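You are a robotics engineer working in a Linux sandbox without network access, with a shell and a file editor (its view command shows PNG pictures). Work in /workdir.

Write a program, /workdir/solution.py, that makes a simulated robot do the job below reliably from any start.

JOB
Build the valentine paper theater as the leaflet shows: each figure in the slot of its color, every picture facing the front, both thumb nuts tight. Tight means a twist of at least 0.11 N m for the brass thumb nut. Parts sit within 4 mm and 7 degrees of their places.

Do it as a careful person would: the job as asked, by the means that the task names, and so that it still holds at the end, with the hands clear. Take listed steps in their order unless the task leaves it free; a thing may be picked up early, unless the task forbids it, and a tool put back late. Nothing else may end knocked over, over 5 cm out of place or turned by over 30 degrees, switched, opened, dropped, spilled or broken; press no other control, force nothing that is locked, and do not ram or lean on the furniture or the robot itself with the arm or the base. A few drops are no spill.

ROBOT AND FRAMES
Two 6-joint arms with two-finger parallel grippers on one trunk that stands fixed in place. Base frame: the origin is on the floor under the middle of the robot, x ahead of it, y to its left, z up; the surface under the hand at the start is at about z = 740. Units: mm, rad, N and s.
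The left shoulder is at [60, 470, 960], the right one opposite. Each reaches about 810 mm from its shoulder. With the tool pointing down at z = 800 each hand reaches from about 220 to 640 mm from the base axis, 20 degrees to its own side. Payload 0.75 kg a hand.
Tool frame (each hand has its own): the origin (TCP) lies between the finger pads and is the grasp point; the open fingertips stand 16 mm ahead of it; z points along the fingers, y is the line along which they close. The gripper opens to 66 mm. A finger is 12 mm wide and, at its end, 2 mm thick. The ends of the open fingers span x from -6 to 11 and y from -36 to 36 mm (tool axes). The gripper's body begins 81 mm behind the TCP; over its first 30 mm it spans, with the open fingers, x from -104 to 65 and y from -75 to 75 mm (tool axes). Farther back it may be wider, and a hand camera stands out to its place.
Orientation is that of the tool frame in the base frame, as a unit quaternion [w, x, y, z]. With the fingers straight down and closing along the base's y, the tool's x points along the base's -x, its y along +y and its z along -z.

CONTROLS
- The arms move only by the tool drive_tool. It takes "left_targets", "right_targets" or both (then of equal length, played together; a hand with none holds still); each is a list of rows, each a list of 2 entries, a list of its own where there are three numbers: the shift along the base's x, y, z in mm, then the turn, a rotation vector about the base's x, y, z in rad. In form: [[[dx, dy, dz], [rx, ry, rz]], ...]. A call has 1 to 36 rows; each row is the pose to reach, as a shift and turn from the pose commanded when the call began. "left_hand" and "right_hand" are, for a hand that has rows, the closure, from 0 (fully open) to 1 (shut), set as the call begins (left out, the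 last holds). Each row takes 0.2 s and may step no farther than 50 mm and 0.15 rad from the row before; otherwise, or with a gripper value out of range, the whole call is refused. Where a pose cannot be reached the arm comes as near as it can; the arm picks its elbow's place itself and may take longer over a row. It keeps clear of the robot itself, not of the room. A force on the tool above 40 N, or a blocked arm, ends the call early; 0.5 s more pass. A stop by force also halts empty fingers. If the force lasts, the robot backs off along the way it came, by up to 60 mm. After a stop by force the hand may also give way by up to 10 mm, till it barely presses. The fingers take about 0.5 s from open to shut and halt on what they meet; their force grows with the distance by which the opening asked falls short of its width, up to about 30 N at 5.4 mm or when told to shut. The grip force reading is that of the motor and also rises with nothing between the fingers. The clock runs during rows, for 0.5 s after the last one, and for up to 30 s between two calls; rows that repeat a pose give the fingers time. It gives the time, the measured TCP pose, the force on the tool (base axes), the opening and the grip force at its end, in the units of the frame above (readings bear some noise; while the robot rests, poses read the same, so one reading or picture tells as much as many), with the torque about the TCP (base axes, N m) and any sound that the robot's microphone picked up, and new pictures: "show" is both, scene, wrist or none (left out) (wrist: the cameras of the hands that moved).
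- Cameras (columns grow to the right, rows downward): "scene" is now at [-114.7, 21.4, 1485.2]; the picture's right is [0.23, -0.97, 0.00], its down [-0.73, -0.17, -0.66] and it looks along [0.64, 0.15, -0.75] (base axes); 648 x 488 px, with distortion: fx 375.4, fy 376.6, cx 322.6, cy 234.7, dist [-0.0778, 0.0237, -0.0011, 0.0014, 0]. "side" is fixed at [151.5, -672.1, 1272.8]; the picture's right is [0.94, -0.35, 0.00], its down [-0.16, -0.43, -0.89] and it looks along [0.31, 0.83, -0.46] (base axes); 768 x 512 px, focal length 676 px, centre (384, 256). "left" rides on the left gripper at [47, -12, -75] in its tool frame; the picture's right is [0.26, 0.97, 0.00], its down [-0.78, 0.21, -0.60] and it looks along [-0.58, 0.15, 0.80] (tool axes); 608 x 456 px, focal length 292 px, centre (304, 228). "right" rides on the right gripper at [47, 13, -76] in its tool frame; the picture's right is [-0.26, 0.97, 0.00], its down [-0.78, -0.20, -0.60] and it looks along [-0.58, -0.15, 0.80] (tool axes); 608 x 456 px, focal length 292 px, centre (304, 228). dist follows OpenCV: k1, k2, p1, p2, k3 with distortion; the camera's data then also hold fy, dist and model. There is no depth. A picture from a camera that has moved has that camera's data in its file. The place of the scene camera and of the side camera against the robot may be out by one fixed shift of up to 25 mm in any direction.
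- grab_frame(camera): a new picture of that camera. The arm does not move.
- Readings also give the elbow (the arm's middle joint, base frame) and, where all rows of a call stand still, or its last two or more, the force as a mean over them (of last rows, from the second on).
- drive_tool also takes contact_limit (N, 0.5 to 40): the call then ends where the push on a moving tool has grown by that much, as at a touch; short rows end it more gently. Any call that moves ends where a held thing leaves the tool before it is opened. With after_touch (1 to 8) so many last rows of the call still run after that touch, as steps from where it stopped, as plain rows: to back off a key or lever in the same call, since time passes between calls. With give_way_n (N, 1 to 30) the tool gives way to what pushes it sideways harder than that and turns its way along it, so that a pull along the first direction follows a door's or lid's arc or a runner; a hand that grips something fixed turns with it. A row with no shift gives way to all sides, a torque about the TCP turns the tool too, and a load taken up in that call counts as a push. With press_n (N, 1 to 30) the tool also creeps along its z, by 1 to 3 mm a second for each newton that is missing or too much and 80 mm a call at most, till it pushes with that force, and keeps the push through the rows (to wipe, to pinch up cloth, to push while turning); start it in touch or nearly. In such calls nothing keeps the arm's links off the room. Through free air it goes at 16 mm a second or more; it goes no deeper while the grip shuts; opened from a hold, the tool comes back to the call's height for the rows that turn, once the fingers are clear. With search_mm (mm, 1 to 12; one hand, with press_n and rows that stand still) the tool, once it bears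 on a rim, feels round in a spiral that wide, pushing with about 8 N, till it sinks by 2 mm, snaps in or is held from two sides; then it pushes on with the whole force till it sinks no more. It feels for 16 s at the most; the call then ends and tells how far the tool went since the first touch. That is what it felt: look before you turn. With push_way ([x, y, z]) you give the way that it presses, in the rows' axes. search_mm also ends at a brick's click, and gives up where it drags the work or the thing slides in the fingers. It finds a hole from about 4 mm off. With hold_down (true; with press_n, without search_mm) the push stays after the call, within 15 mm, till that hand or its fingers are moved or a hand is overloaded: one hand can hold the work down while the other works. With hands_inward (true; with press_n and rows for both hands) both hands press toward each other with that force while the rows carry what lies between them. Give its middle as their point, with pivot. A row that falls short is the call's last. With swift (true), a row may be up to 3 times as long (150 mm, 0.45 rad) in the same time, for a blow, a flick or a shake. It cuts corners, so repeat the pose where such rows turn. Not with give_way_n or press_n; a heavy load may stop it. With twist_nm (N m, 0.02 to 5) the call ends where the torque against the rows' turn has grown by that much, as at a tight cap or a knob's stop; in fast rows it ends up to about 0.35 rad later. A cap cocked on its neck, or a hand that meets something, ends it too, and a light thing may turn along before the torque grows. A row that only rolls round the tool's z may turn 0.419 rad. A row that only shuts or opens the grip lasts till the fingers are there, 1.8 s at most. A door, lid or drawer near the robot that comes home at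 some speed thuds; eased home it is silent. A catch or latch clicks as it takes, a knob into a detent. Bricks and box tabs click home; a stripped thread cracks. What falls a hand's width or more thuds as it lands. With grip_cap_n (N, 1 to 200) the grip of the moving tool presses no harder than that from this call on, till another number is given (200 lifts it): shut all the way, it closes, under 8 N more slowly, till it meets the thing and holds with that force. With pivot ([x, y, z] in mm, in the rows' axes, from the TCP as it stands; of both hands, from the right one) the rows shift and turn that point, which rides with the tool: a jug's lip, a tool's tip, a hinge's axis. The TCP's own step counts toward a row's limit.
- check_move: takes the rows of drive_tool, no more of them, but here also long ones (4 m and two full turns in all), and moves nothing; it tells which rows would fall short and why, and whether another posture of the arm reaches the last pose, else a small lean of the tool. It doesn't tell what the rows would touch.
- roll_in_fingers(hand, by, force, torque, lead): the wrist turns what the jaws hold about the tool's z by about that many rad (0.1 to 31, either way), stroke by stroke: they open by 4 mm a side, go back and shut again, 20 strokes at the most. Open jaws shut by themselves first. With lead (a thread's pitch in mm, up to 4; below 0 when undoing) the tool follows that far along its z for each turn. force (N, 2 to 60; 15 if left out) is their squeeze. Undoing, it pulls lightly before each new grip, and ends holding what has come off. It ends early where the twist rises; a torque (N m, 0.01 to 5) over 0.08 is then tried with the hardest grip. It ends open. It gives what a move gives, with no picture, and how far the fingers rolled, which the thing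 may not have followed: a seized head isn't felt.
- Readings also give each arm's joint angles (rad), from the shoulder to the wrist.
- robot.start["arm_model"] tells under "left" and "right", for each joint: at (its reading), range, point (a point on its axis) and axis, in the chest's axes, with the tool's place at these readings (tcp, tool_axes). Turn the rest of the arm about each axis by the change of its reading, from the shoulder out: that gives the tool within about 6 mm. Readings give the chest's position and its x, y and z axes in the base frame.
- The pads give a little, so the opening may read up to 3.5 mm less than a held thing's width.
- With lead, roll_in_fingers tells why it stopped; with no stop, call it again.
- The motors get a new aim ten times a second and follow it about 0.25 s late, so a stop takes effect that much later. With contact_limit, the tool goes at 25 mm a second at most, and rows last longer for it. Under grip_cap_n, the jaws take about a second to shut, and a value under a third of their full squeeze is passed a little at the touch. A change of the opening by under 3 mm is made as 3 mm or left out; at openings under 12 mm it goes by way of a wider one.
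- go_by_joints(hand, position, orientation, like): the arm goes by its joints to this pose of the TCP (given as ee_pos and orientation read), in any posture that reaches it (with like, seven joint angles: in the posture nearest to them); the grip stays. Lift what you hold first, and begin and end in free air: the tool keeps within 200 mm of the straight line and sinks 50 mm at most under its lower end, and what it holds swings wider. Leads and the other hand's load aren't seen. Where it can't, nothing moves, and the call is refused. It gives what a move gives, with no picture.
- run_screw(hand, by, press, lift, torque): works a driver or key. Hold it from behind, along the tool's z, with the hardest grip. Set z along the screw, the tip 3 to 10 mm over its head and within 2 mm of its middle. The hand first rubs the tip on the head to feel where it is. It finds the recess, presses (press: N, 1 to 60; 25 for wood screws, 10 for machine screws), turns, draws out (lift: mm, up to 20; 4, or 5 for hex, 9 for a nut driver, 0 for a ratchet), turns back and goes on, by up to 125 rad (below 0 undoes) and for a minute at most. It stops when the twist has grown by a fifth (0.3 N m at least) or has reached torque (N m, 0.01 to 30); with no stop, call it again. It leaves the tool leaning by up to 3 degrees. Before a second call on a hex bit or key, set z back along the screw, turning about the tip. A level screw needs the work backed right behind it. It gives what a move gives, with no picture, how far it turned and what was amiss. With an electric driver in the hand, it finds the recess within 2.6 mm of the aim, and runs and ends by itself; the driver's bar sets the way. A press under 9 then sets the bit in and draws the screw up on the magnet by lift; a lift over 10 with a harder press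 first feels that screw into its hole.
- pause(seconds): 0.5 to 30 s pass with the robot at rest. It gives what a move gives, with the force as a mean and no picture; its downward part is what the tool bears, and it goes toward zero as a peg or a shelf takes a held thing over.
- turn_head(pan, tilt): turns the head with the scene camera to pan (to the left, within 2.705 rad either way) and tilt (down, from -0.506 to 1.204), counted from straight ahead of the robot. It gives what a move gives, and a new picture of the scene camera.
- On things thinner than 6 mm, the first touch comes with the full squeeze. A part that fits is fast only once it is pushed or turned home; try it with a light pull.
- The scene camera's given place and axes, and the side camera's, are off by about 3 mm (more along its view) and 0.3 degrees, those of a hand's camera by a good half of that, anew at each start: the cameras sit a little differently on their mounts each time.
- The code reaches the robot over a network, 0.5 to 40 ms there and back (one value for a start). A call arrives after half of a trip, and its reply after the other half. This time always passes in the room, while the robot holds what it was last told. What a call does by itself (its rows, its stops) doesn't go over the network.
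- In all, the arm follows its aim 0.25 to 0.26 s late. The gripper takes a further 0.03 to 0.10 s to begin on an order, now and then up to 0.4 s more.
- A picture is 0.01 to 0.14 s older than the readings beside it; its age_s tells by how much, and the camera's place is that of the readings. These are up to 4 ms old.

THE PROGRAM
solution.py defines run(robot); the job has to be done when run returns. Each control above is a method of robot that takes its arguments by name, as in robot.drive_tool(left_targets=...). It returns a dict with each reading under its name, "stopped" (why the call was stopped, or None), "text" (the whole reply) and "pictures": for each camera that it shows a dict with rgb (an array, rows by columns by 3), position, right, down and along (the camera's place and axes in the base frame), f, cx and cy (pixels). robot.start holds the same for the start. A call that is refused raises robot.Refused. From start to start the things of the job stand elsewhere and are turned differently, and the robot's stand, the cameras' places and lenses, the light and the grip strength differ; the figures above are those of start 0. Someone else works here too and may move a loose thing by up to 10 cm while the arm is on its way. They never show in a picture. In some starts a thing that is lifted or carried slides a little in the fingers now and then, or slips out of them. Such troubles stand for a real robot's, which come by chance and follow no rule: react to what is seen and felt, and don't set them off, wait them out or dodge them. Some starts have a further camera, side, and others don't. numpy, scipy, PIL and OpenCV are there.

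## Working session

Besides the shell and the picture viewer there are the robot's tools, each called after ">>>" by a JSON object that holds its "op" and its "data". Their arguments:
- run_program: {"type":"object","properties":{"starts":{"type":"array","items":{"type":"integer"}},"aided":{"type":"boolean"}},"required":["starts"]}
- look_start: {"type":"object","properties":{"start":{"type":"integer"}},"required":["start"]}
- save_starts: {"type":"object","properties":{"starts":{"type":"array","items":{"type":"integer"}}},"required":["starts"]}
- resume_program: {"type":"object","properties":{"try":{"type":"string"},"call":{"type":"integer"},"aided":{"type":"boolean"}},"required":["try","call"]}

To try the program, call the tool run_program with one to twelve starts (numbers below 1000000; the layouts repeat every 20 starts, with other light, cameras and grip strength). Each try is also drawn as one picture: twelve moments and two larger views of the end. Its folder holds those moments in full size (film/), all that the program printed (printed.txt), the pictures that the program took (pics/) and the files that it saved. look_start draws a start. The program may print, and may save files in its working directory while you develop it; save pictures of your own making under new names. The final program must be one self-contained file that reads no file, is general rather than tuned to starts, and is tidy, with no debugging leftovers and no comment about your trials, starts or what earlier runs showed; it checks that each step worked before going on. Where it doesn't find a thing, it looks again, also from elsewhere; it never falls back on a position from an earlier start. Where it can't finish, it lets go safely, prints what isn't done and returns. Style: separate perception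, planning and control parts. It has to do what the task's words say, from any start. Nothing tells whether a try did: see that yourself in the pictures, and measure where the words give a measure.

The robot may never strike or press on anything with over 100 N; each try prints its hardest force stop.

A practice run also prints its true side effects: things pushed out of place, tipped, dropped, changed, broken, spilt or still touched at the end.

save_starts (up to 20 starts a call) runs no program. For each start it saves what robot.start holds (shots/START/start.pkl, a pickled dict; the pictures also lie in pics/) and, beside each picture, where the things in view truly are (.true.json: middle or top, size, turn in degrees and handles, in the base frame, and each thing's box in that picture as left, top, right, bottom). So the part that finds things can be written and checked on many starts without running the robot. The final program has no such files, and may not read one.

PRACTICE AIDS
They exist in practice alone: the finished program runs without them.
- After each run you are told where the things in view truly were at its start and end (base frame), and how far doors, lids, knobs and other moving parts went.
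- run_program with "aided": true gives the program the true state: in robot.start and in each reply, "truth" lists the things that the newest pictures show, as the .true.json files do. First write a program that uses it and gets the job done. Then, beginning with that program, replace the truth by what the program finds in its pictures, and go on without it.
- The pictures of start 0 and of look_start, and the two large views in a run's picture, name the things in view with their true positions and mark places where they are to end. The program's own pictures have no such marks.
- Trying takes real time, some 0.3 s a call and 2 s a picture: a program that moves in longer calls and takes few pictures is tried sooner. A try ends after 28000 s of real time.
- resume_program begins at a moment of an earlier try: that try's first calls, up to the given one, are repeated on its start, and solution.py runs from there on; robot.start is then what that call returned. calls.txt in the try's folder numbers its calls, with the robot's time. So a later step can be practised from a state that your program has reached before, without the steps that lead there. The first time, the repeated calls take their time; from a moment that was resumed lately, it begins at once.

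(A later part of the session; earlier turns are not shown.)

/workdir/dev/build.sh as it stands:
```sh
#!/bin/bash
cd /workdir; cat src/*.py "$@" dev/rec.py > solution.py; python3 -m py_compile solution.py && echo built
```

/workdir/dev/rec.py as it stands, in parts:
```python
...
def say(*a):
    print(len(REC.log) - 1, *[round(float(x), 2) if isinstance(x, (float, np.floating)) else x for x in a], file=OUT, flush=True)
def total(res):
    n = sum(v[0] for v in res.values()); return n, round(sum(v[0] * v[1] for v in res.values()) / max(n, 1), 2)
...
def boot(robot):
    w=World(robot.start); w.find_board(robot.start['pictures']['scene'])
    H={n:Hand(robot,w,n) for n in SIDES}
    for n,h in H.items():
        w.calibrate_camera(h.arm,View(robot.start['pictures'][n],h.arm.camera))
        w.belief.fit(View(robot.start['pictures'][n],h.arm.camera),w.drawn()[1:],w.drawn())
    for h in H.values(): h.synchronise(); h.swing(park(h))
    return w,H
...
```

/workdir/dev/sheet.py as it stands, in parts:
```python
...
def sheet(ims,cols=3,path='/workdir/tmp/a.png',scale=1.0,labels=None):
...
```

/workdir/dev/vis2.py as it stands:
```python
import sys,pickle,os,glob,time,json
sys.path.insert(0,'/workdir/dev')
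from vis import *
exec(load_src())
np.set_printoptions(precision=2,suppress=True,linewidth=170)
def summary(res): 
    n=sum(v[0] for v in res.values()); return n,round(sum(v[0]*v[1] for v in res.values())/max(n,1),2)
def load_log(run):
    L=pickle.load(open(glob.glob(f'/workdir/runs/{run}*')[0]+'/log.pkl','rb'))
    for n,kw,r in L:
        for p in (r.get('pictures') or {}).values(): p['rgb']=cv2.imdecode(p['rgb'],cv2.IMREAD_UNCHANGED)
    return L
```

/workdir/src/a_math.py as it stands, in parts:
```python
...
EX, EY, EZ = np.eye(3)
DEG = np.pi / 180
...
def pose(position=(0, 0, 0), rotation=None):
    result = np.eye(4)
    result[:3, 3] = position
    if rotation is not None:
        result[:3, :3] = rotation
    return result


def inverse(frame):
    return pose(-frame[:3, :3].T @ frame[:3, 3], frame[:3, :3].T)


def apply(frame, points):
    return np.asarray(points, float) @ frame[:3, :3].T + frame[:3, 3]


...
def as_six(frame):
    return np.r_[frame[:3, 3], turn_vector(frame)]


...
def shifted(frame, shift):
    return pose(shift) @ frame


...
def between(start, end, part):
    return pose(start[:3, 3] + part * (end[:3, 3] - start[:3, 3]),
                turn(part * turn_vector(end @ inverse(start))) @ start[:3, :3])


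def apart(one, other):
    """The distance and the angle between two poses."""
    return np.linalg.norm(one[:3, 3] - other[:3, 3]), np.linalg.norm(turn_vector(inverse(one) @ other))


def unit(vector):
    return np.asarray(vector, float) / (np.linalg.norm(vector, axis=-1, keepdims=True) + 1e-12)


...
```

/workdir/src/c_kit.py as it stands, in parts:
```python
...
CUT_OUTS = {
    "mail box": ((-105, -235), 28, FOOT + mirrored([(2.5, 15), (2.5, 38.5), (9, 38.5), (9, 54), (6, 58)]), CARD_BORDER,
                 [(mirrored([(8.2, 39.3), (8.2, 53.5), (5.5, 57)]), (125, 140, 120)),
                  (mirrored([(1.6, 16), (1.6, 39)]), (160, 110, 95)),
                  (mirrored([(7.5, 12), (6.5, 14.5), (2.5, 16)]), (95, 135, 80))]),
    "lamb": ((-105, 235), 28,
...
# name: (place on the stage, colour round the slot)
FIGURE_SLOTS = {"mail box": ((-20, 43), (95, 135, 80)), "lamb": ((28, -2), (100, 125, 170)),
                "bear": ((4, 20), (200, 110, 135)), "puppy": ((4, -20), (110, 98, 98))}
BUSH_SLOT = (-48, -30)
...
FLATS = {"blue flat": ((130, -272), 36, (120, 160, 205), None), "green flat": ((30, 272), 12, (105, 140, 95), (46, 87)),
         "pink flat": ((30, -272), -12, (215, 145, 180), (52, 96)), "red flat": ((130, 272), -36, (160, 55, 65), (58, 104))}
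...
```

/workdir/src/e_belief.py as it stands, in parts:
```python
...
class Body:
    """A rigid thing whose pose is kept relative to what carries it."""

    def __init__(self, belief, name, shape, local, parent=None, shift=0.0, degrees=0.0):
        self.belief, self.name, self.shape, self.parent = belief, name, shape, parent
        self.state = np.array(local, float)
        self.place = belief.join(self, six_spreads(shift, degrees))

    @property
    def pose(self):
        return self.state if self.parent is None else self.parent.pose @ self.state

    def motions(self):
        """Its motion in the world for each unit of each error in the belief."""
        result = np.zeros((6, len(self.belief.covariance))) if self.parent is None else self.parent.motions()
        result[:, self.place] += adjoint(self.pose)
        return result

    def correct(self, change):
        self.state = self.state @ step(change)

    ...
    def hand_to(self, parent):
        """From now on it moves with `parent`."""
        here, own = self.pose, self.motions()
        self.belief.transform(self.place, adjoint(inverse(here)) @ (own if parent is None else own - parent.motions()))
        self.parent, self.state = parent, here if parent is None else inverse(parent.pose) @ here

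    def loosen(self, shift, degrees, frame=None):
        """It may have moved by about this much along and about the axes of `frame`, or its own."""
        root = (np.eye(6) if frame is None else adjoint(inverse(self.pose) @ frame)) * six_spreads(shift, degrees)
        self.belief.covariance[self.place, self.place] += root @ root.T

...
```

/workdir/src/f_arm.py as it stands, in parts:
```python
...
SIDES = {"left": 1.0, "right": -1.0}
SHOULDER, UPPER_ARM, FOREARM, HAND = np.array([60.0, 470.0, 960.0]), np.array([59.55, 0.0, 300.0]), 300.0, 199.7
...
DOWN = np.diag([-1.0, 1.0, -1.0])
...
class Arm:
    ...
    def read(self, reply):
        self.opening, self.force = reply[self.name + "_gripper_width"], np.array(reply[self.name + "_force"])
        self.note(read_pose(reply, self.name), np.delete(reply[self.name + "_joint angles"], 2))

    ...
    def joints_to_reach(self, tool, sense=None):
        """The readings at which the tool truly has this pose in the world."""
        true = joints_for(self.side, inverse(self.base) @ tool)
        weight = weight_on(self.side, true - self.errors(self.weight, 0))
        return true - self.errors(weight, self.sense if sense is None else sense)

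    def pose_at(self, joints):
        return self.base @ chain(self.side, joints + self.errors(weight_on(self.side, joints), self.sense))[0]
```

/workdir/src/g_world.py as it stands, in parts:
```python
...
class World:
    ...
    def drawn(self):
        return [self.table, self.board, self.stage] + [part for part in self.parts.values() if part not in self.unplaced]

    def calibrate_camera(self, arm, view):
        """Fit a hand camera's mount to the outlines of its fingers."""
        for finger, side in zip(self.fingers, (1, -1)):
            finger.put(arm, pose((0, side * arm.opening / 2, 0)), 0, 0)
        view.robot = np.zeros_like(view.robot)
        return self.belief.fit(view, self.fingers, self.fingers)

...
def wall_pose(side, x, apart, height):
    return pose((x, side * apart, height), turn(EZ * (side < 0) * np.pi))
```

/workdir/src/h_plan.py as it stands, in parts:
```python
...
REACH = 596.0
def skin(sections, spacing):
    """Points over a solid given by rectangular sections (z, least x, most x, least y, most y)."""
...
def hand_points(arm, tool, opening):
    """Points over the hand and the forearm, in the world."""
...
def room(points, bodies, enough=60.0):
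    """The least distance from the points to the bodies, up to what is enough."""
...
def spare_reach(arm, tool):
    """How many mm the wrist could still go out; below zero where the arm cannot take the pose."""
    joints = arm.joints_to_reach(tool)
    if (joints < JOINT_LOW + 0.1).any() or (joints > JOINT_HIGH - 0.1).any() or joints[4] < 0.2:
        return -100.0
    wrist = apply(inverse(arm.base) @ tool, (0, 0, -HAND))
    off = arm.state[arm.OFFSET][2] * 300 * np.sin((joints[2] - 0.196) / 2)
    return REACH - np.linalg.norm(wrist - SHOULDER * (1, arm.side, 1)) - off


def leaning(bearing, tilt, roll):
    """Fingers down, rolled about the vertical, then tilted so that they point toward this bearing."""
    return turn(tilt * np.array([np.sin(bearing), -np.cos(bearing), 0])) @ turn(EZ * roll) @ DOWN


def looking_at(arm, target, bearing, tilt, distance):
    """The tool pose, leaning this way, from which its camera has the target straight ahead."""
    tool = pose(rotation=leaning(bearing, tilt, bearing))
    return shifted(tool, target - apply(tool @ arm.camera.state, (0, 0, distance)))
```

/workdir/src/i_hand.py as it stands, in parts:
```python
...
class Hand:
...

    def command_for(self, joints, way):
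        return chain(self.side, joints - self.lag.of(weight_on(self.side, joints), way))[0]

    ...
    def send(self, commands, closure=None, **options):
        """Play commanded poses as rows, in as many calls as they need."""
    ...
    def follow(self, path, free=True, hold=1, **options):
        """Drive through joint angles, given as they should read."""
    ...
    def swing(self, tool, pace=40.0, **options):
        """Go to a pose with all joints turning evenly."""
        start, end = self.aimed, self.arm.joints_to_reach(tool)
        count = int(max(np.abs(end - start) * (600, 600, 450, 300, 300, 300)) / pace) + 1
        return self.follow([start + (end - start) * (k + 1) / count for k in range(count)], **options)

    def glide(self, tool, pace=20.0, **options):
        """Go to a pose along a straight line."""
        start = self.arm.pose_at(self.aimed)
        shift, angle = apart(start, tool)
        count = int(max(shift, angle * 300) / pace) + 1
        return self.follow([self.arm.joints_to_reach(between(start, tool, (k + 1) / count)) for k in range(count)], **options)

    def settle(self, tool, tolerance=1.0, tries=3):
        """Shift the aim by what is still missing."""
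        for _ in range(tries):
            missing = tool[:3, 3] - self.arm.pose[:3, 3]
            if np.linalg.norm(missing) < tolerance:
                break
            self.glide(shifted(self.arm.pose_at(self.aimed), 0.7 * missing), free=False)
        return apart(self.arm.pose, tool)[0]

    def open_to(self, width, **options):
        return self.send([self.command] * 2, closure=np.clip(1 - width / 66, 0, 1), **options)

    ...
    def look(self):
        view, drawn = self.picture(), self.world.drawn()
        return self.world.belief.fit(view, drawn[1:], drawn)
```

```bash
cd /workdir; cat runs/010_start18/out.txt
```

```text
8 (1627, 0.62)
8 room 23.0
12 at 1.08 1.71
15 1.8 32.2 [1.  0.4 1.6]
16 (70, 0.5299925733957398)
16 held [25.5  -0.   46.97  1.93 -1.93 -0.52] [22.89 -0.47 47.46  1.92 -1.94 -0.52]
18 (87, 0.49759860976265435) [23.2  -0.07 47.55  1.92 -1.94 -0.51] 1.8
21 observer (15, 40, 260, np.float64(48.69368147687783), np.float64(69.98779010887286))
26 above [-1.33  1.81 16.84 -0.11 -0.64 -0.44] F [0.  1.5 1.1] ag [74.    0.56] [78.    0.43] st [40.85 -0.19] grip [ 0.1  -3.77 52.63]
30   hover [-1.05 -1.14  0.2  -0.3   0.21  0.16]
31   touch [-0.26  0.59 -1.12  0.36  0.04  0.08]
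34 press [-0.01 -0.95 -5.31  0.07 -0.11 -0.29] F [-0.3  1.4  3.1] ag [76.    0.59] [63.    0.65] st [40.82 -0.12] grip [ 0.09 -4.03 52.55]
39   hover [ 0.38 -0.69  1.85 -0.2   0.05  0.06]
40   touch [ 0.61  0.33 -0.17  0.2  -0.06 -0.12]
43 press [ 0.98  2.16 -0.32  0.54  0.23 -0.27] F [-3.5 -4.7  7.5] ag [93.    0.58] [76.    0.45] st [40.2  -2.25] grip [ 0.02 -4.05 52.71]
48   hover [-0.66 -0.11  2.37 -0.41  0.26 -0.2 ]
49   touch [-0.98  0.96  1.51 -0.05  0.23  0.16]
52 press [ 0.25  1.6  -0.25  0.52 -0.29  0.07] F [-3.3 -1.   4.8] ag [91.    0.58] [79.   0.5] st [39.82 -2.95] grip [ 0.03 -4.02 52.67]
57   hover [ 0.8  -0.72  1.88 -0.31  0.24  0.06]
58   touch [ 1.49  1.01  0.03  0.27  0.01 -0.26]
61 press [ 1.77  0.87  0.13  0.6  -0.32 -0.45] F [-1.7 -4.   7.9] ag [90.    0.53] [77.    0.51] st [39.75 -3.02] grip [ 0.01 -4.18 52.61]
66   hover [ 0.2  -0.04  4.45 -0.25  0.08  0.08]
67   touch [-0.87  0.97  1.22  0.25 -0.09 -0.11]
70 press [-0.37  0.23 -1.6   0.54 -0.57 -0.07] F [ 0.5 -1.   4.3] ag [81.    0.51] [73.    0.49] st [39.78 -2.98] grip [ 0.01 -3.94 52.56]
75   hover [ 2.87  0.29  3.1   0.12 -0.13  0.06]
76   touch [ 3.14 -0.23  0.1   0.11 -0.14 -0.38]
79 press [ 3.35  0.04  0.08  0.43  0.   -0.44] F [-1.4 -1.7  7.8] ag [80.    0.54] [76.    0.46] st [39.81 -2.96] grip [-0.03 -4.19 52.62]
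84   hover [-1.8  -0.    1.09 -0.14  0.26 -0.39]
85   touch [-2.04  1.5   1.13  0.28  0.15 -0.06]
88 press [-2.46  0.92  0.09  0.47 -0.29  0.1 ] F [ 1.  -0.2  5.5] ag [79.    0.51] [77.    0.44] st [39.78 -2.84] grip [-0.04 -4.2  52.59]
92   hover [-0.09  0.71  1.52 -0.24  0.11 -0.18]
93   touch [-0.54  1.65 -1.33  0.15  0.1   0.03]
96 press [-0.22 -0.43 -5.36 -0.48 -0.05 -0.26] F [0.7 0.2 3.3] ag [63.    0.58] [71.    0.61] st [39.78 -2.81] grip [-0.01 -4.35 52.49]
101   hover [-0.71 -0.74  2.4  -0.17  0.17 -0.08]
102   touch [-0.53 -0.83 -1.32  0.3   0.15 -0.03]
105 press [ 0.03 -0.81 -6.87  0.61  0.04 -0.29] F [-0.6  0.3  2.4] ag [71.    0.61] [72.    0.67] st [39.12 -3.53] grip [-0.03 -4.23 52.54]
110   hover [-0.02  2.24  2.28  0.13  0.03  0.11]
111   touch [-0.03  1.29 -0.16  0.1   0.17 -0.17]
114 press [ 0.13  2.82 -0.32  0.27  0.03 -0.11] F [-2.1 -3.2  6.5] ag [87.    0.54] [80.    0.48] st [39.03 -5.12] grip [-0.04 -4.2  52.69]
119   hover [ 0.99 -0.21  1.82 -0.05  0.07 -0.06]
120   touch [-0.06  0.48 -0.09 -0.01  0.03  0.1 ]
123 press [-0.2  -0.13 -2.13  0.61 -0.17  0.19] F [ 0.7 -0.6  5. ] ag [80.    0.52] [68.    0.59] st [38.99 -5.38] grip [-0.04 -4.15 52.5 ]
128   hover [-0.23 -0.63  0.81 -0.11  0.12  0.11]
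129   touch [-0.25 -0.14 -1.44  0.21 -0.05 -0.14]
132 press [-0.29 -1.07 -5.87  0.03 -0.15 -0.44] F [-2.6 -1.6  3.4] ag [75.    0.55] [66.    0.66] st [38.4  -5.84] grip [-0.02 -4.21 52.56]
```

```bash
cd /workdir; cat > tmp/t9.py <<'EOF'
exec(open('dev/vis2.py').read())
L=load_log('010_start18')
ims=[]
for i in (16,25,26,42,43,34):
    p=list(L[i][2]['pictures'].values())[0]; ims.append(cv2.resize(p['rgb'][::-1,::-1][60:396,120:488],None,fx=1.3,fy=1.3,interpolation=cv2.INTER_CUBIC))
sheet(ims,3)
EOF
rm -f tmp/a.png; python3 tmp/t9.py
```

```text
(no output)
```

View /workdir/tmp/a.png

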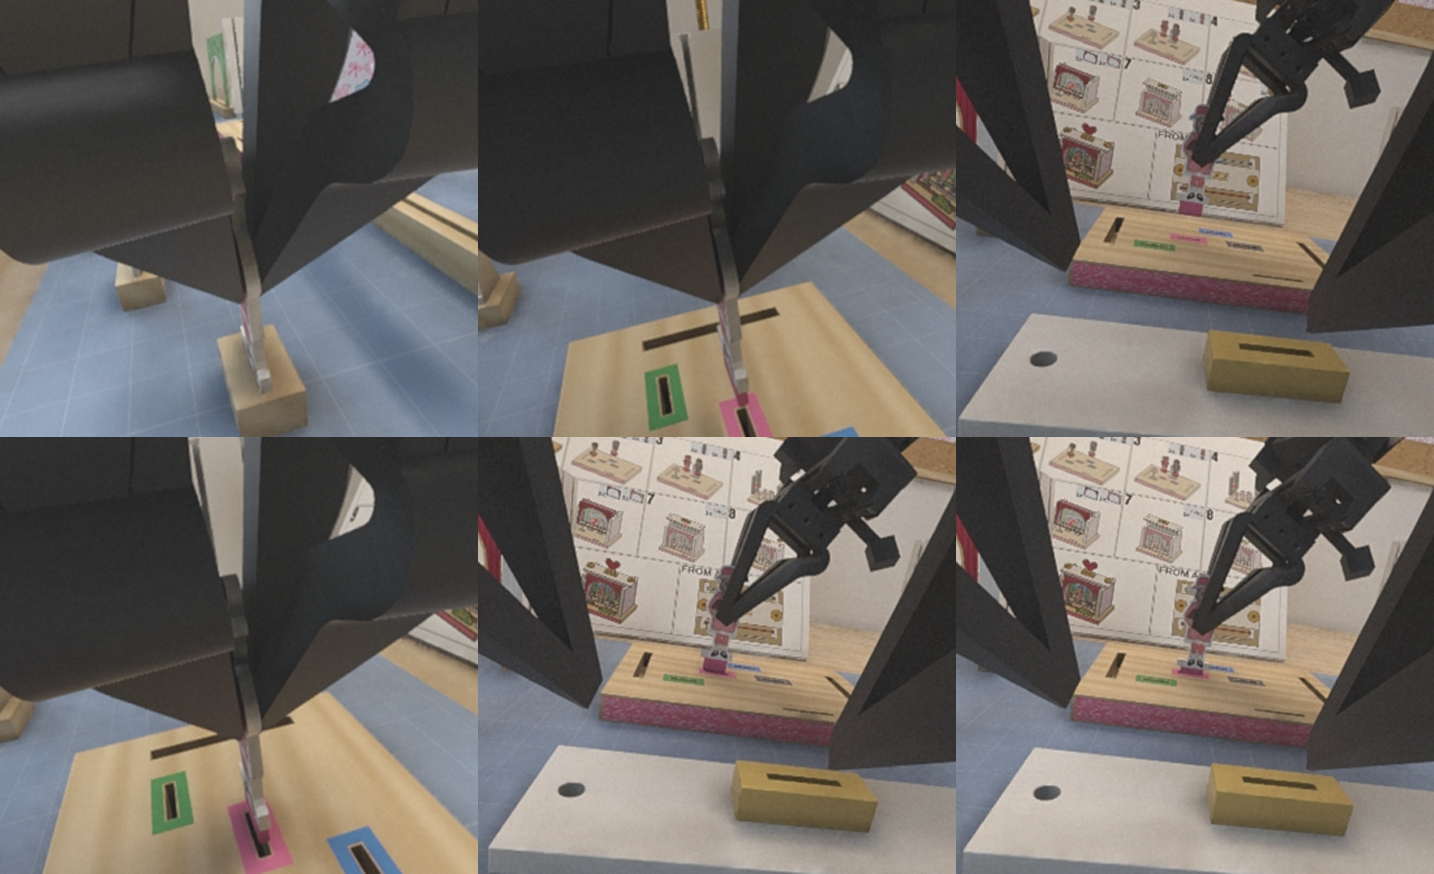

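```bash
cd /workdir
python3 - <<'EOF'
s=open('/workdir/src/h_plan.py').read()
a=s.index('    wrist = apply(inverse(arm.base) @ tool, (0, 0, -HAND))'); b=s.index('def leaning')
s=s[:a]+'''    return REACH - np.linalg.norm(apply(inverse(arm.base) @ tool, (0, 0, -HAND)) - SHOULDER * (1, arm.side, 1))


'''+s[b:]
open('/workdir/src/h_plan.py','w').write(s)
EOF
cat > tmp/reach.py <<'EOF'
exec(open('dev/vis2.py').read())
def sp(side,b,p,R):
    w=np.array(p)+[b[0],b[1],0]-R@[3,0,8]-R[:,2]*HAND-SHOULDER*(1,side,1); return 596-np.linalg.norm(w)
def ops(b,sx,sy):
    out={}
    Y=lambda s,t: leaning(-s*np.pi/2,t*DEG,-s*np.pi/2); X=lambda t: leaning(0,t*DEG,0)
    for n,((x,y),_) in FIGURE_SLOTS.items():
        s=np.sign(CUT_OUTS[n][0][1]); out[n[:4]]=lambda t,s=s,x=x,y=y: sp(s,b,(sx+x,sy+y,815),Y(s,t))
    for s in(1,-1): out['w%d'%s]=lambda t,s=s: sp(s,b,(sx+4,sy+s*71,890),X(t))
    for n,(st,g,*_) in FLATS.items():
        s=np.sign(st[1]); out[n[:4]+'F']=lambda t,s=s,g=g: sp(s,b,(sx+4+g,sy+s*30,997),Y(s,t))
    out['roof']=lambda t: max(sp(s,b,(sx+4,sy,922),R) for s in(1,-1) for R in(Y(s,t),X(t)))
    for s in(1,-1):
        def nut(t,s=s):
            az=np.arctan2(b[1]+sy+s*73.5-s*470,b[0]+sx+4-60); return sp(s,b,(sx+4,sy+s*73.5,910),leaning(az+0.7,t*DEG,0))
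        out['n%d'%s]=nut
    out['bush']=lambda t: sp(-1,b,(sx-48,sy-30,785),X(t))
    out['heart']=lambda t: sp(1,b,(sx+4,sy,945),Y(1,t))
    return {k:next((t for t in range(0,91,2) if f(t)>4),99) for k,f in out.items()}
if __name__=='__main__':
  first=True
  for b in [(410,23),(410,-27),(460,-27),(460,23),(460,73),(510,23),(560,-27),(560,23),(560,73)]:
    for sx,sy in [(41,0),(41,-np.clip(b[1],-45,45)),(10,-np.clip(b[1],-45,45)),(-15,-np.clip(b[1],-45,45))]:
        o=ops(b,sx,sy)
        if first: print(' '*22,*['%5s'%k for k in o]); first=False
        print('%4d %4d | %4d %4d  '%(*b,sx,sy),*['%5d'%v for v in o.values()])
EOF
python3 tmp/reach.py
```

```text
                        mail  lamb  bear  pupp    w1   w-1 blueF greeF pinkF red F  roof    n1   n-1  bush heart
 410   23 |   41    0      24    12    22    10     0     2    36    18    22     6    12     0     4     0    16
 410   23 |   41  -23      18    18    16    16     0     0    30    24    18    12    18     0     0     0    20
 410   23 |   10  -23      10    10    10    10     0     0    22    16    10     6    12     0     0     0    14
 410   23 |  -15  -23       6     4     4     4     0     0    16    10     4     0     6     0     0     0     8
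 410  -27 |   41    0      10    26    10    24     4     0    24    30    10    18    12     4     0     0    28
 410  -27 |   41   27      18    18    16    16     0     0    30    24    18    12    18     0     0     0    20
 410  -27 |   10   27      10    10    10    10     0     0    22    16    10     6    12     0     0     0    14
 410  -27 |  -15   27       6     4     4     4     0     0    16    10     4     0     6     0     0     0     8
 460  -27 |   41    0      22    44    24    40    18     4    40    44    24    30    26    18     4     0    42
 460  -27 |   41   27      30    34    32    32    10    10    48    38    30    24    32    10    10     2    34
 460  -27 |   10   27      22    24    22    22     2     2    36    28    22    16    24     2     2     0    26
 460  -27 |  -15   27      16    16    16    16     0     0    28    22    16    10    18     0     0     0    20
 460   23 |   41    0      38    28    38    24     4    16    52    34    36    18    26     6    16     8    30
 460   23 |   41  -23      30    34    32    32    10    10    48    38    30    24    32    10    10     2    34
 460   23 |   10  -23      22    24    22    22     2     2    36    28    22    16    24     2     2     0    26
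 460   23 |  -15  -23      16    16    16    16     0     0    28    22    16    10    18     0     0     0    20
 460   73 |   41    0      58    14    58    10     0    32    68    22    48     6    12     0    30    30    16
 460   73 |   41  -45      38    26    40    22     4    18    54    32    38    18    26     4    18    10    28
 460   73 |   10  -45      30    16    30    14     0    10    42    22    28    10    16     0    10     2    18
 460   73 |  -15  -45      24     8    22     8     0     2    36    16    22     4    10     0     4     0    12
 510   23 |   41    0      62    54    99    46    18    30    88    52    54    34    40    20    30    22    48
 510   23 |   41  -23      50    99    54    54    24    24    74    58    48    40    48    24    24    16    54
 510   23 |   10  -23      36    44    38    38    14    14    56    46    36    30    38    16    16     6    42
 510   23 |  -15  -23      28    32    28    28     8     8    44    36    30    22    30    10    10     0    34
 560  -27 |   41    0      99    99    99    99    44    30    99    99    66    68    54    48    34    22    99
 560  -27 |   41   27      99    99    99    99    36    36    99    99    76    60    66    40    40    30    99
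 560  -27 |   10   27      64    99    99    99    28    28    99    70    56    46    54    30    30    20    66
 560  -27 |  -15   27      46    62    50    50    22    22    70    56    46    38    46    22    24    14    52
 560   23 |   41    0      99    99    99    99    32    44    99    99    99    54    56    34    46    38    99
 560   23 |   41  -23      99    99    99    99    36    36    99    99    76    60    66    40    40    30    99
 560   23 |   10  -23      64    99    99    99    28    28    99    70    56    46    54    30    30    20    66
 560   23 |  -15  -23      46    62    50    50    22    22    70    56    46    38    46    22    24    14    52
 560   73 |   41    0      99    99    99    99    20    66    99    72    99    42    38    24    66    99    64
 560   73 |   41  -45      99    99    99    99    30    46    99    99    99    52    54    34    48    40    99
 560   73 |   10  -45      99    99    99    56    22    36    99    62    64    40    44    24    38    30    56
 560   73 |  -15  -45      60    48    68    40    14    30    82    48    52    30    36    16    30    22    44
```

```bash
cd /workdir; cat >> src/h_plan.py <<'EOF'
class Stuck(Exception):
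    """A step that could not be done."""


def load_points(part, local):
    """Points over a part that is held at this place in the tool frame."""
    boxes = [skin([(low[2], low[0], high[0], low[1], high[1]), (high[2], low[0], high[0], low[1], high[1])], 12)
             for low, high in part.shape.boxes]
    return apply(local, np.concatenate(boxes))


def within_reach(arm, tool):
    """The pose, drawn toward the shoulder as far as the arm needs."""
    inward = unit((apply(arm.base, SHOULDER * (1, arm.side, 1)) - apply(tool, (0, 0, -HAND))) * (1, 1, 0))
    for _ in range(3):
        tool = shifted(tool, inward * np.clip(-spare_reach(arm, tool), 0, 40))
    return tool


def route(world, arm, start, goal):
    """Two poses, over the start and over the goal, between which the arm can swing freely."""
    held = world.held_by(arm)
    bodies = [body for body in world.drawn() if body is not held]
    load = np.zeros((0, 3)) if held is None else load_points(held, held.state)
    other = world.other(arm)
    in_the_way = cKDTree(hand_points(other, other.pose, other.opening))

    def free(tool):
        points = np.r_[hand_points(arm, tool, arm.opening), apply(tool, load)]
        return room(points, bodies, 20) > 18 and in_the_way.query(points, distance_upper_bound=25)[0].min() > 20

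    for level in np.arange(min(start[2, 3], goal[2, 3]), 1200, 20):
        ends = [within_reach(arm, shifted(tool, EZ * (level - tool[2, 3]))) if level > tool[2, 3] else tool for tool in (start, goal)]
        first, last = (arm.joints_to_reach(tool) for tool in ends)
        count = int(np.abs(last - first).max() / 0.04) + 2
        if all(free(arm.pose_at(joints)) for joints in np.linspace(first, last, count)):
            return ends
    raise Stuck("no free way for the %s hand" % arm.name)


def viewpoint(world, arm, target, busy, normal):
    """A pose from which this arm's camera sees the target, as squarely as may be, past the points of the busy arm."""
    in_the_way = cKDTree(busy)
    tools = [looking_at(arm, target, -arm.side * bearing * DEG, tilt * DEG, distance)
             for bearing in range(-15, 76, 15) for tilt in (-5, 10, 25, 40) for distance in (160, 190, 220, 260, 310)]

    def merit(tool):
        sight = (tool @ arm.camera.state)[:3, 3] - target
        return (0.3 + abs(unit(sight) @ normal)) / np.linalg.norm(sight)

    for tool in sorted(tools, key=merit, reverse=True):
        if spare_reach(arm, tool) > 5:
            points = hand_points(arm, tool, 66)
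            sight = np.linspace((tool @ arm.camera.state)[:3, 3], target, 40)[:-6]
            if (room(points, world.drawn(), 25) > 20 and in_the_way.query(points)[0].min() > 35
                    and in_the_way.query(sight)[0].min() > 12 and room(sight[:-4], world.drawn(), 5) > 0):
                return tool
    return None


PAD = np.array([3.0, 0.0, 8.0])


def grip_at(point, rotation):
    """The tool pose that has the middle of its pads at this point."""
    return pose(point, rotation) @ pose(-PAD)


def from_side(side, degrees):
    """Closing along x, leaning in from the arm's side."""
    return leaning(-side * np.pi / 2, degrees * DEG, -side * np.pi / 2)


def from_front(degrees):
    """Closing along y, leaning away from the robot."""
    return leaning(0, degrees * DEG, 0)


EOF
python3 - <<'EOF'
s=open('/workdir/src/g_world.py').read()
s=s.replace('''    def calibrate_camera''','''    def held_by(self, arm):
        return next((part for part in self.parts.values() if part.parent is arm), None)

    def other(self, arm):
        return next(one for one in self.arms.values() if one is not arm)

    def calibrate_camera''')
open('/workdir/src/g_world.py','w').write(s)
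s=open('/workdir/src/i_hand.py').read()
s=s.replace('''        start = self.arm.pose_at(self.aimed)
''','''        start = self.aim
''').replace("shifted(self.arm.pose_at(self.aimed), 0.7","shifted(self.aim, 0.7")
s=s.replace('''    def command_for(''','''    @property
    def aim(self):
        return self.arm.pose_at(self.aimed)

    def command_for(''')
a=s.index('    def glide'); b=s.index('    def settle')
s=s[:a]+'''    def glide(self, *tools, pace=20.0, **options):
        """Go through poses along straight lines."""
        path = []
        for start, end in zip((self.aim,) + tools, tools):
            shift, angle = apart(start, end)
            count = int(max(shift, angle * 300) / pace) + 1
            path += [self.arm.joints_to_reach(between(start, end, (k + 1) / count)) for k in range(count)]
        return self.follow(path, **options)

    def travel(self, tool):
        """Go to a pose over whatever is in between."""
        over_start, over_goal = route(self.world, self.arm, self.aim, tool)
        if apart(self.aim, over_start)[0] > 1:
            self.glide(over_start)
        self.swing(over_goal)
        if apart(over_goal, tool)[0] > 1:
            self.glide(tool)

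    def park(self):
        self.travel(self.world.trunk.pose @ pose((260, self.side * 330, 1050), DOWN))

'''+s[b:]
s=s.replace('''        return self.send([self.command] * 2, closure''','''        return self.send([self.command] * 3, closure''')
open('/workdir/src/i_hand.py','w').write(s)

s=open('/workdir/src/c_kit.py').read()
s=s.replace('''{"mail box": ((-20, 43), (95, 135, 80)), "lamb": ((28, -2), (100, 125, 170)),
                "bear": ((4, 20), (200, 110, 135)), "puppy": ((4, -20), (110, 98, 98))}''','''{"mail box": ((-20, 43), (85, 145, 80)), "lamb": ((28, -2), (90, 130, 190)),
                "bear": ((4, 20), (210, 110, 150)), "puppy": ((4, -20), (110, 98, 98))}''')
open('/workdir/src/c_kit.py','w').write(s)
EOF
cat >> dev/rec.py <<'EOF'
def rel(part,slot):
    d=as_six(inverse(slot)@part.pose); return np.r_[d[:3],d[3:]/DEG]
def checkpoint(name,w,H):
    for h in H.values(): h.robot=None
    w.belief.last=None
    pickle.dump((w,H),open(name+'.ck','wb')); say('CHECKPOINT',name)
    for h in H.values(): h.robot=REC
EOF
cat > dev/e9.py <<'EOF'
def pick(w,h,part,grip,width,top):
    a=h.arm; G=lambda: part.pose@grip
    h.open_to(width); h.travel(shifted(G(),(0,0,top))); part.loosen(0.2,0.5); say(part.name,total(h.look()))
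    h.glide(G(),pace=10); e=h.settle(G()); h.look()
    r=h.open_to(0); part.loosen(0.3,(1,1,0.5)); res=h.look()[part]
    part.hand_to(a); say('closed',e,a.opening,r[h.name+'_grip_force'],a.force,res,rel(part,a.pose@inverse(grip)))
    h.glide(shifted(h.aim,(0,0,25)),pace=6,free=False); part.loosen((0.5,0.5,0.5),(1,1,1),a.pose); say('lifted',h.look()[part],rel(part,a.pose@inverse(grip)),a.opening)
def peck(w,h,o,part,mouth,depth,normal,release,watch=15):
    a=h.arm; at=lambda x,y,z: mouth()@pose((x,y,z))@inverse(part.state)
    h.travel(at(0,0,12))
    T=viewpoint(w,o.arm,apply(mouth(),(0,0,watch)),np.concatenate([hand_points(a,at(0,0,z),20) for z in(-depth,12,60)]),normal); o.travel(T)
    def both(tag,k=1):
        part.loosen(np.array((0.3,0.1,0.3))*k,np.array((0.3,1,0.3))*k,a.pose); w.stage.loosen((.5,.5,0),(0,0,.3)); r1=h.look(); r2=o.look()
        say(tag,rel(part,mouth()),'F',a.force,'ag',np.round(r1[part],2),np.round(r2[part],2),'st',w.stage.pose[:2,3],'grip',rel(part,a.pose@inverse(release))[:])
    both('above',3); off=np.zeros(2)
    h.glide(at(0,0,5),pace=5); off-=0.6*rel(part,mouth())[:2]
    for k in range(25):
        if k: h.glide(shifted(h.aim,(0,0,10)),at(*off,4),at(*off,-4),pace=3,free=False)
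        else: h.glide(at(*off,-4),pace=3,free=False)
        e=rel(part,mouth()); say('  peck',off,e,a.force)
        if e[2]<-1.2: break
        off-=0.6*e[:2]
        if k%5==4: both('again')
    h.glide(at(*off,-depth-4),pace=3,free=False); both('home')
    return off
def let_go(w,h,o,part,seat,width):
    a=h.arm; h.glide(shifted(h.aim,(0,0,3)),free=False); h.open_to(width); part.hand_to(w.stage); part.loosen(0.5,2); w.stage.loosen((.5,.5,0),(0,0,.3))
    h.glide(shifted(h.aim,(0,0,45)),pace=8,free=False); r1=h.look(); r2=o.look(); say('left',rel(part,seat()),r1[part],r2[part])
def experiment(robot):
    w,H=boot(robot); h=H['right']; a=h.arm
    for k in H.values():
        k.travel(pose((-60,k.side*150,960),from_front(25))); k.look(); k.travel(pose((-40,k.side*100,950),from_side(k.side,35))); k.look(); k.park()
    for name,z in (('mail box',47),('lamb',42),('bear',45),('puppy',52)):
        part=w.parts[name]; s=np.sign(part.pose[1,3]); h,o=(H['left'],H['right'])[::int(s)]
        o.park(); grip=grip_at((0,0,z),from_side(s,32)); pick(w,h,part,grip,19,45)
        mouth=lambda: w.stage.pose@pose((*FIGURE_SLOTS[name][0],0))
        peck(w,h,o,part,mouth,10,EX,grip); let_go(w,h,o,part,lambda: mouth()@pose((0,0,-10)),16)
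    for k in H.values(): k.park()
    checkpoint('figures',w,H)
    for name,s in SIDES.items():
        part=w.parts[name+' wall']; h,o=(H['left'],H['right'])[::int(s)]
        o.park(); grip=inverse(wall_pose(s,0,0,0))@grip_at((0,0,108),from_front(25)); pick(w,h,part,grip,30,50)
        mouth=lambda: w.stage.pose@wall_pose(s,4,71,12)
        peck(w,h,o,part,mouth,12,EY,grip); let_go(w,h,o,part,lambda: mouth()@pose((0,0,-12)),28)
    for k in H.values(): k.park()
    checkpoint('walls',w,H)
EOF
dev/build.sh dev/e9.py
```

```text
built
```

>>> {"op": "run_program", "data": {"starts": [18], "aided": true}}

```text
start 18: the program ran to its end; ended at 217 s after 140 calls; force stops 0; side effects: none; picture: runs/011_start18/film.png
truly, at the start (base frame, mm): grooved side wall middle [485.0, 121.0, 826.0], turned -90.0 degrees; grooved side wall middle [485.0, -175.0, 826.0], turned 90.0 degrees; blue sky flat middle [540.0, -299.0, 810.0], turned -90.0 degrees; green garden flat middle [442.0, 245.0, 810.0], turned -90.0 degrees; pink hearts flat middle [440.0, -299.0, 810.0], turned -90.0 degrees; red curtain flat middle [540.0, 245.0, 810.0], turned -90.0 degrees; bear figure middle [340.0, -337.0, 790.0], turned -90.0 degrees; puppy figure middle [340.0, 282.0, 792.0], turned -90.0 degrees; lamb figure middle [305.0, 208.0, 786.0], turned -90.0 degrees; mail box figure middle [305.0, -262.0, 781.0], turned -90.0 degrees; yellow flower bush middle [340.0, -182.0, 768.0], turned -90.0 degrees; theater roof middle [310.0, -27.0, 766.0], turned -90.0 degrees; heart crest middle [340.0, 128.0, 783.0], turned -90.0 degrees; brass thumb nut middle [297.0, 117.0, 754.0], turned -108.0 degrees; brass thumb nut middle [277.0, -194.0, 754.0], turned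 28.0 degrees; blue project board middle [410.0, -27.0, 752.0], turned -90.0 degrees
truly, at the end (base frame, mm): grooved side wall middle [485.0, 121.0, 826.0], turned -90.0 degrees; grooved side wall middle [485.0, -175.0, 826.0], turned 90.0 degrees; blue sky flat middle [540.0, -299.0, 810.0], turned -90.0 degrees; green garden flat middle [442.0, 245.0, 810.0], turned -90.0 degrees; pink hearts flat middle [440.0, -299.0, 810.0], turned -90.0 degrees; red curtain flat middle [540.0, 245.0, 810.0], turned -90.0 degrees; bear figure middle [455.0, -9.0, 792.0], turned -90.0 degrees; puppy figure middle [456.0, -49.0, 794.0], turned -90.0 degrees; lamb figure middle [479.0, -30.0, 788.0], turned -90.0 degrees; mail box figure middle [431.0, 14.0, 783.0], turned -90.0 degrees; yellow flower bush middle [340.0, -182.0, 768.0], turned -90.0 degrees; theater roof middle [310.0, -27.0, 766.0], turned -90.0 degrees; heart crest middle [340.0, 128.0, 783.0], turned -90.0 degrees; brass thumb nut middle [297.0, 117.0, 754.0], turned -108.0 degrees; brass thumb nut middle [277.0, -194.0, 754.0], turned 28.0 degrees
Traceback (most recent call last):
  File "solution.py", line 1239, in run
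    try: experiment(REC)
         ~~~~~~~~~~^^^^^
  File "solution.py", line 1199, in experiment
    checkpoint('figures',w,H)
    ~~~~~~~~~~^^^^^^^^^^^^^^^
  File "solution.py", line 1257, in checkpoint
    pickle.dump((w,H),open(name+'.ck','wb')); say('CHECKPOINT',name)
    ~~~~~~~~~~~^^^^^^^^^^^^^^^^^^^^^^^^^^^^^
_pickle.PicklingError: Can't pickle <class '<run_path>.World'>: import of module '<run_path>' failed
```

```bash
cd /workdir; cat runs/011_start18/out.txt
```

```text
18 mail box (1108, 0.57)
25 closed 2.01 1.8 33.3 [ 5.2  2.7 -0.4] (65, 0.4705584288436644) [ 0.41  2.27 -1.37  0.04 -0.35  0.41]
27 lifted (83, 0.4808886420354233) [ 0.2   2.27 -1.36  0.38 -0.13  0.47] 1.8
33 above [-4.87  0.08 11.71 -0.77  0.33  0.  ] F [1.4 1.2 3. ] ag [82.   0.5] [60.    0.65] st [41.03 -0.15] grip [ 0.19  1.8  -1.44 -0.71 -0.    0.2 ]
35   peck [-0.81  0.33] [ 0.44  0.13  0.49  0.34 -0.14  0.01] [-1.2 -2.1  6.2]
36   peck [-1.07  0.26] [-0.32  0.71 -0.66  0.23 -0.11 -0.21] [-4.1 -4.2  4.8]
37   peck [-0.88 -0.17] [-0.08  0.79 -2.69  0.23 -0.04  0.03] [-0.2  2.6  2.5]
40 home [-0.18 -0.67 -9.89 -0.08 -0.3  -0.28] F [-2.4 -1.   6.1] ag [61.    0.52] [49.    0.66] st [40.84 -0.3 ] grip [ 0.24  1.55 -1.38 -1.13 -0.07  0.17]
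45 left [ 0.17 -0.1  -0.24 -0.06 -0.29 -0.74] (100, 0.6703190287957486) (63, 0.7091254076479621)
51 lamb (1013, 0.64)
55 closed 0.55 1.8 32.9 [ 1.4 -0.6  1.5] (57, 0.5842379167914615) [ 0.31 -0.7  -0.19 -0.46 -0.79 -0.24]
57 lifted (75, 0.5344625079499261) [ 0.24 -0.73 -0.24 -0.75 -0.73  0.09] 1.8
64 above [-0.92  2.24 11.95  2.41  0.16 -0.25] F [-4.8  5.2  2.5] ag [83.    0.66] [73.    0.34] st [40.66 -0.86] grip [ 0.15  0.22 -0.27  1.24 -0.58  0.09]
66   peck [0.58 0.01] [-0.55 -0.23  1.   -0.05  0.01 -0.08] [-5.4  4.1  5.6]
67   peck [0.91 0.15] [ 1.04 -0.36 -0.78 -0.07 -0.05 -0.21] [ 1.8 -1.7  3.7]
68   peck [0.28 0.37] [ 0.33 -0.34 -2.84 -0.05 -0.22 -0.36] [-2.6  2.5  1.6]
71 home [-0.13 -0.06 -9.66 -0.51  0.09 -0.48] F [0.8 1.7 6.2] ag [72.    0.58] [60.    0.45] st [40.59 -0.87] grip [-0.01  0.01 -0.46  0.74 -0.43 -0.27]
76 left [ 0.05 -0.14  0.45 -0.83 -0.17 -0.31] (133, 0.6252480428596046) (103, 0.3712772786566747)
83 bear (1571, 0.61)
88 closed 0.8 1.8 32.9 [ 5.1 -1.6  0.2] (92, 0.5403865436373286) [ 0.16  0.85 -0.03  0.06 -0.27  0.29]
90 lifted (113, 0.5154729246724241) [ 0.09  0.84  0.01  0.02 -0.2   0.53] 1.8
96 above [-2.17  0.11 13.03 -1.25 -0.53  0.38] F [-0.4 -0.4  2.4] ag [80.    0.63] [85.    0.52] st [40.54 -1.13] grip [ 0.16  0.56 -0.36 -1.37 -0.32  0.4 ]
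98   peck [-0.24 -0.11] [ 0.41  0.33 -2.73  0.12 -0.33  0.08] [0.8 1.9 2.4]
101 home [-0.3  -1.04 -9.8  -0.01 -0.01  0.26] F [-3.2 -1.8  6. ] ag [67.    0.65] [63.    0.59] st [40.75 -1.  ] grip [ 0.02  0.38 -0.46 -1.73 -0.13  0.7 ]
106 left [-0.14 -0.66  0.5  -0.22 -0.71 -0.11] (143, 0.5983125020237129) (85, 0.6588856496197092)
113 puppy (1444, 0.7)
118 closed 0.52 1.8 32.6 [-0.6  0.1 -0.6] (94, 0.733068409961474) [-0.16  0.47 -1.47  0.25 -0.08  0.17]
120 lifted (110, 0.6769264492248328) [ 0.04  0.13 -1.19 -0.49 -0.31  0.49] 1.8
126 above [-2.04 -1.22 13.98  1.99  0.57 -0.27] F [-0.8  0.5  2.2] ag [111.     0.68] [111.     0.52] st [41.36 -1.41] grip [-0.06  0.75 -1.42  1.45  0.1   0.58]
128   peck [ 0.02 -0.99] [ 0.92 -0.52 -0.81 -0.15  0.05  0.09] [-8.7  7.   1.8]
129   peck [-0.53 -0.68] [-0.09  0.13 -3.19 -0.09 -0.03  0.08] [-2.1  2.7  2.2]
132 home [-0.16  0.17 -9.98 -0.36 -0.15 -0.05] F [-1.6  3.1  6.5] ag [83.    0.74] [85.    0.55] st [41.53 -1.48] grip [ 0.05  0.78 -1.7   1.2  -0.13  0.33]
137 left [-0.11  0.26  0.62 -0.19  0.09  0.15] (132, 0.7836126020939091) (125, 0.5680791907458849)
Traceback (most recent call last):
  File "solution.py", line 1239, in run
    try: experiment(REC)
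         ~~~~~~~~~~^^^^^
  File "solution.py", line 1199, in experiment
    checkpoint('figures',w,H)
    ~~~~~~~~~~^^^^^^^^^^^^^^^
  File "solution.py", line 1257, in checkpoint
    pickle.dump((w,H),open(name+'.ck','wb')); say('CHECKPOINT',name)
    ~~~~~~~~~~~^^^^^^^^^^^^^^^^^^^^^^^^^^^^^
_pickle.PicklingError: Can't pickle <class '<run_path>.World'>: import of module '<run_path>' failed
```

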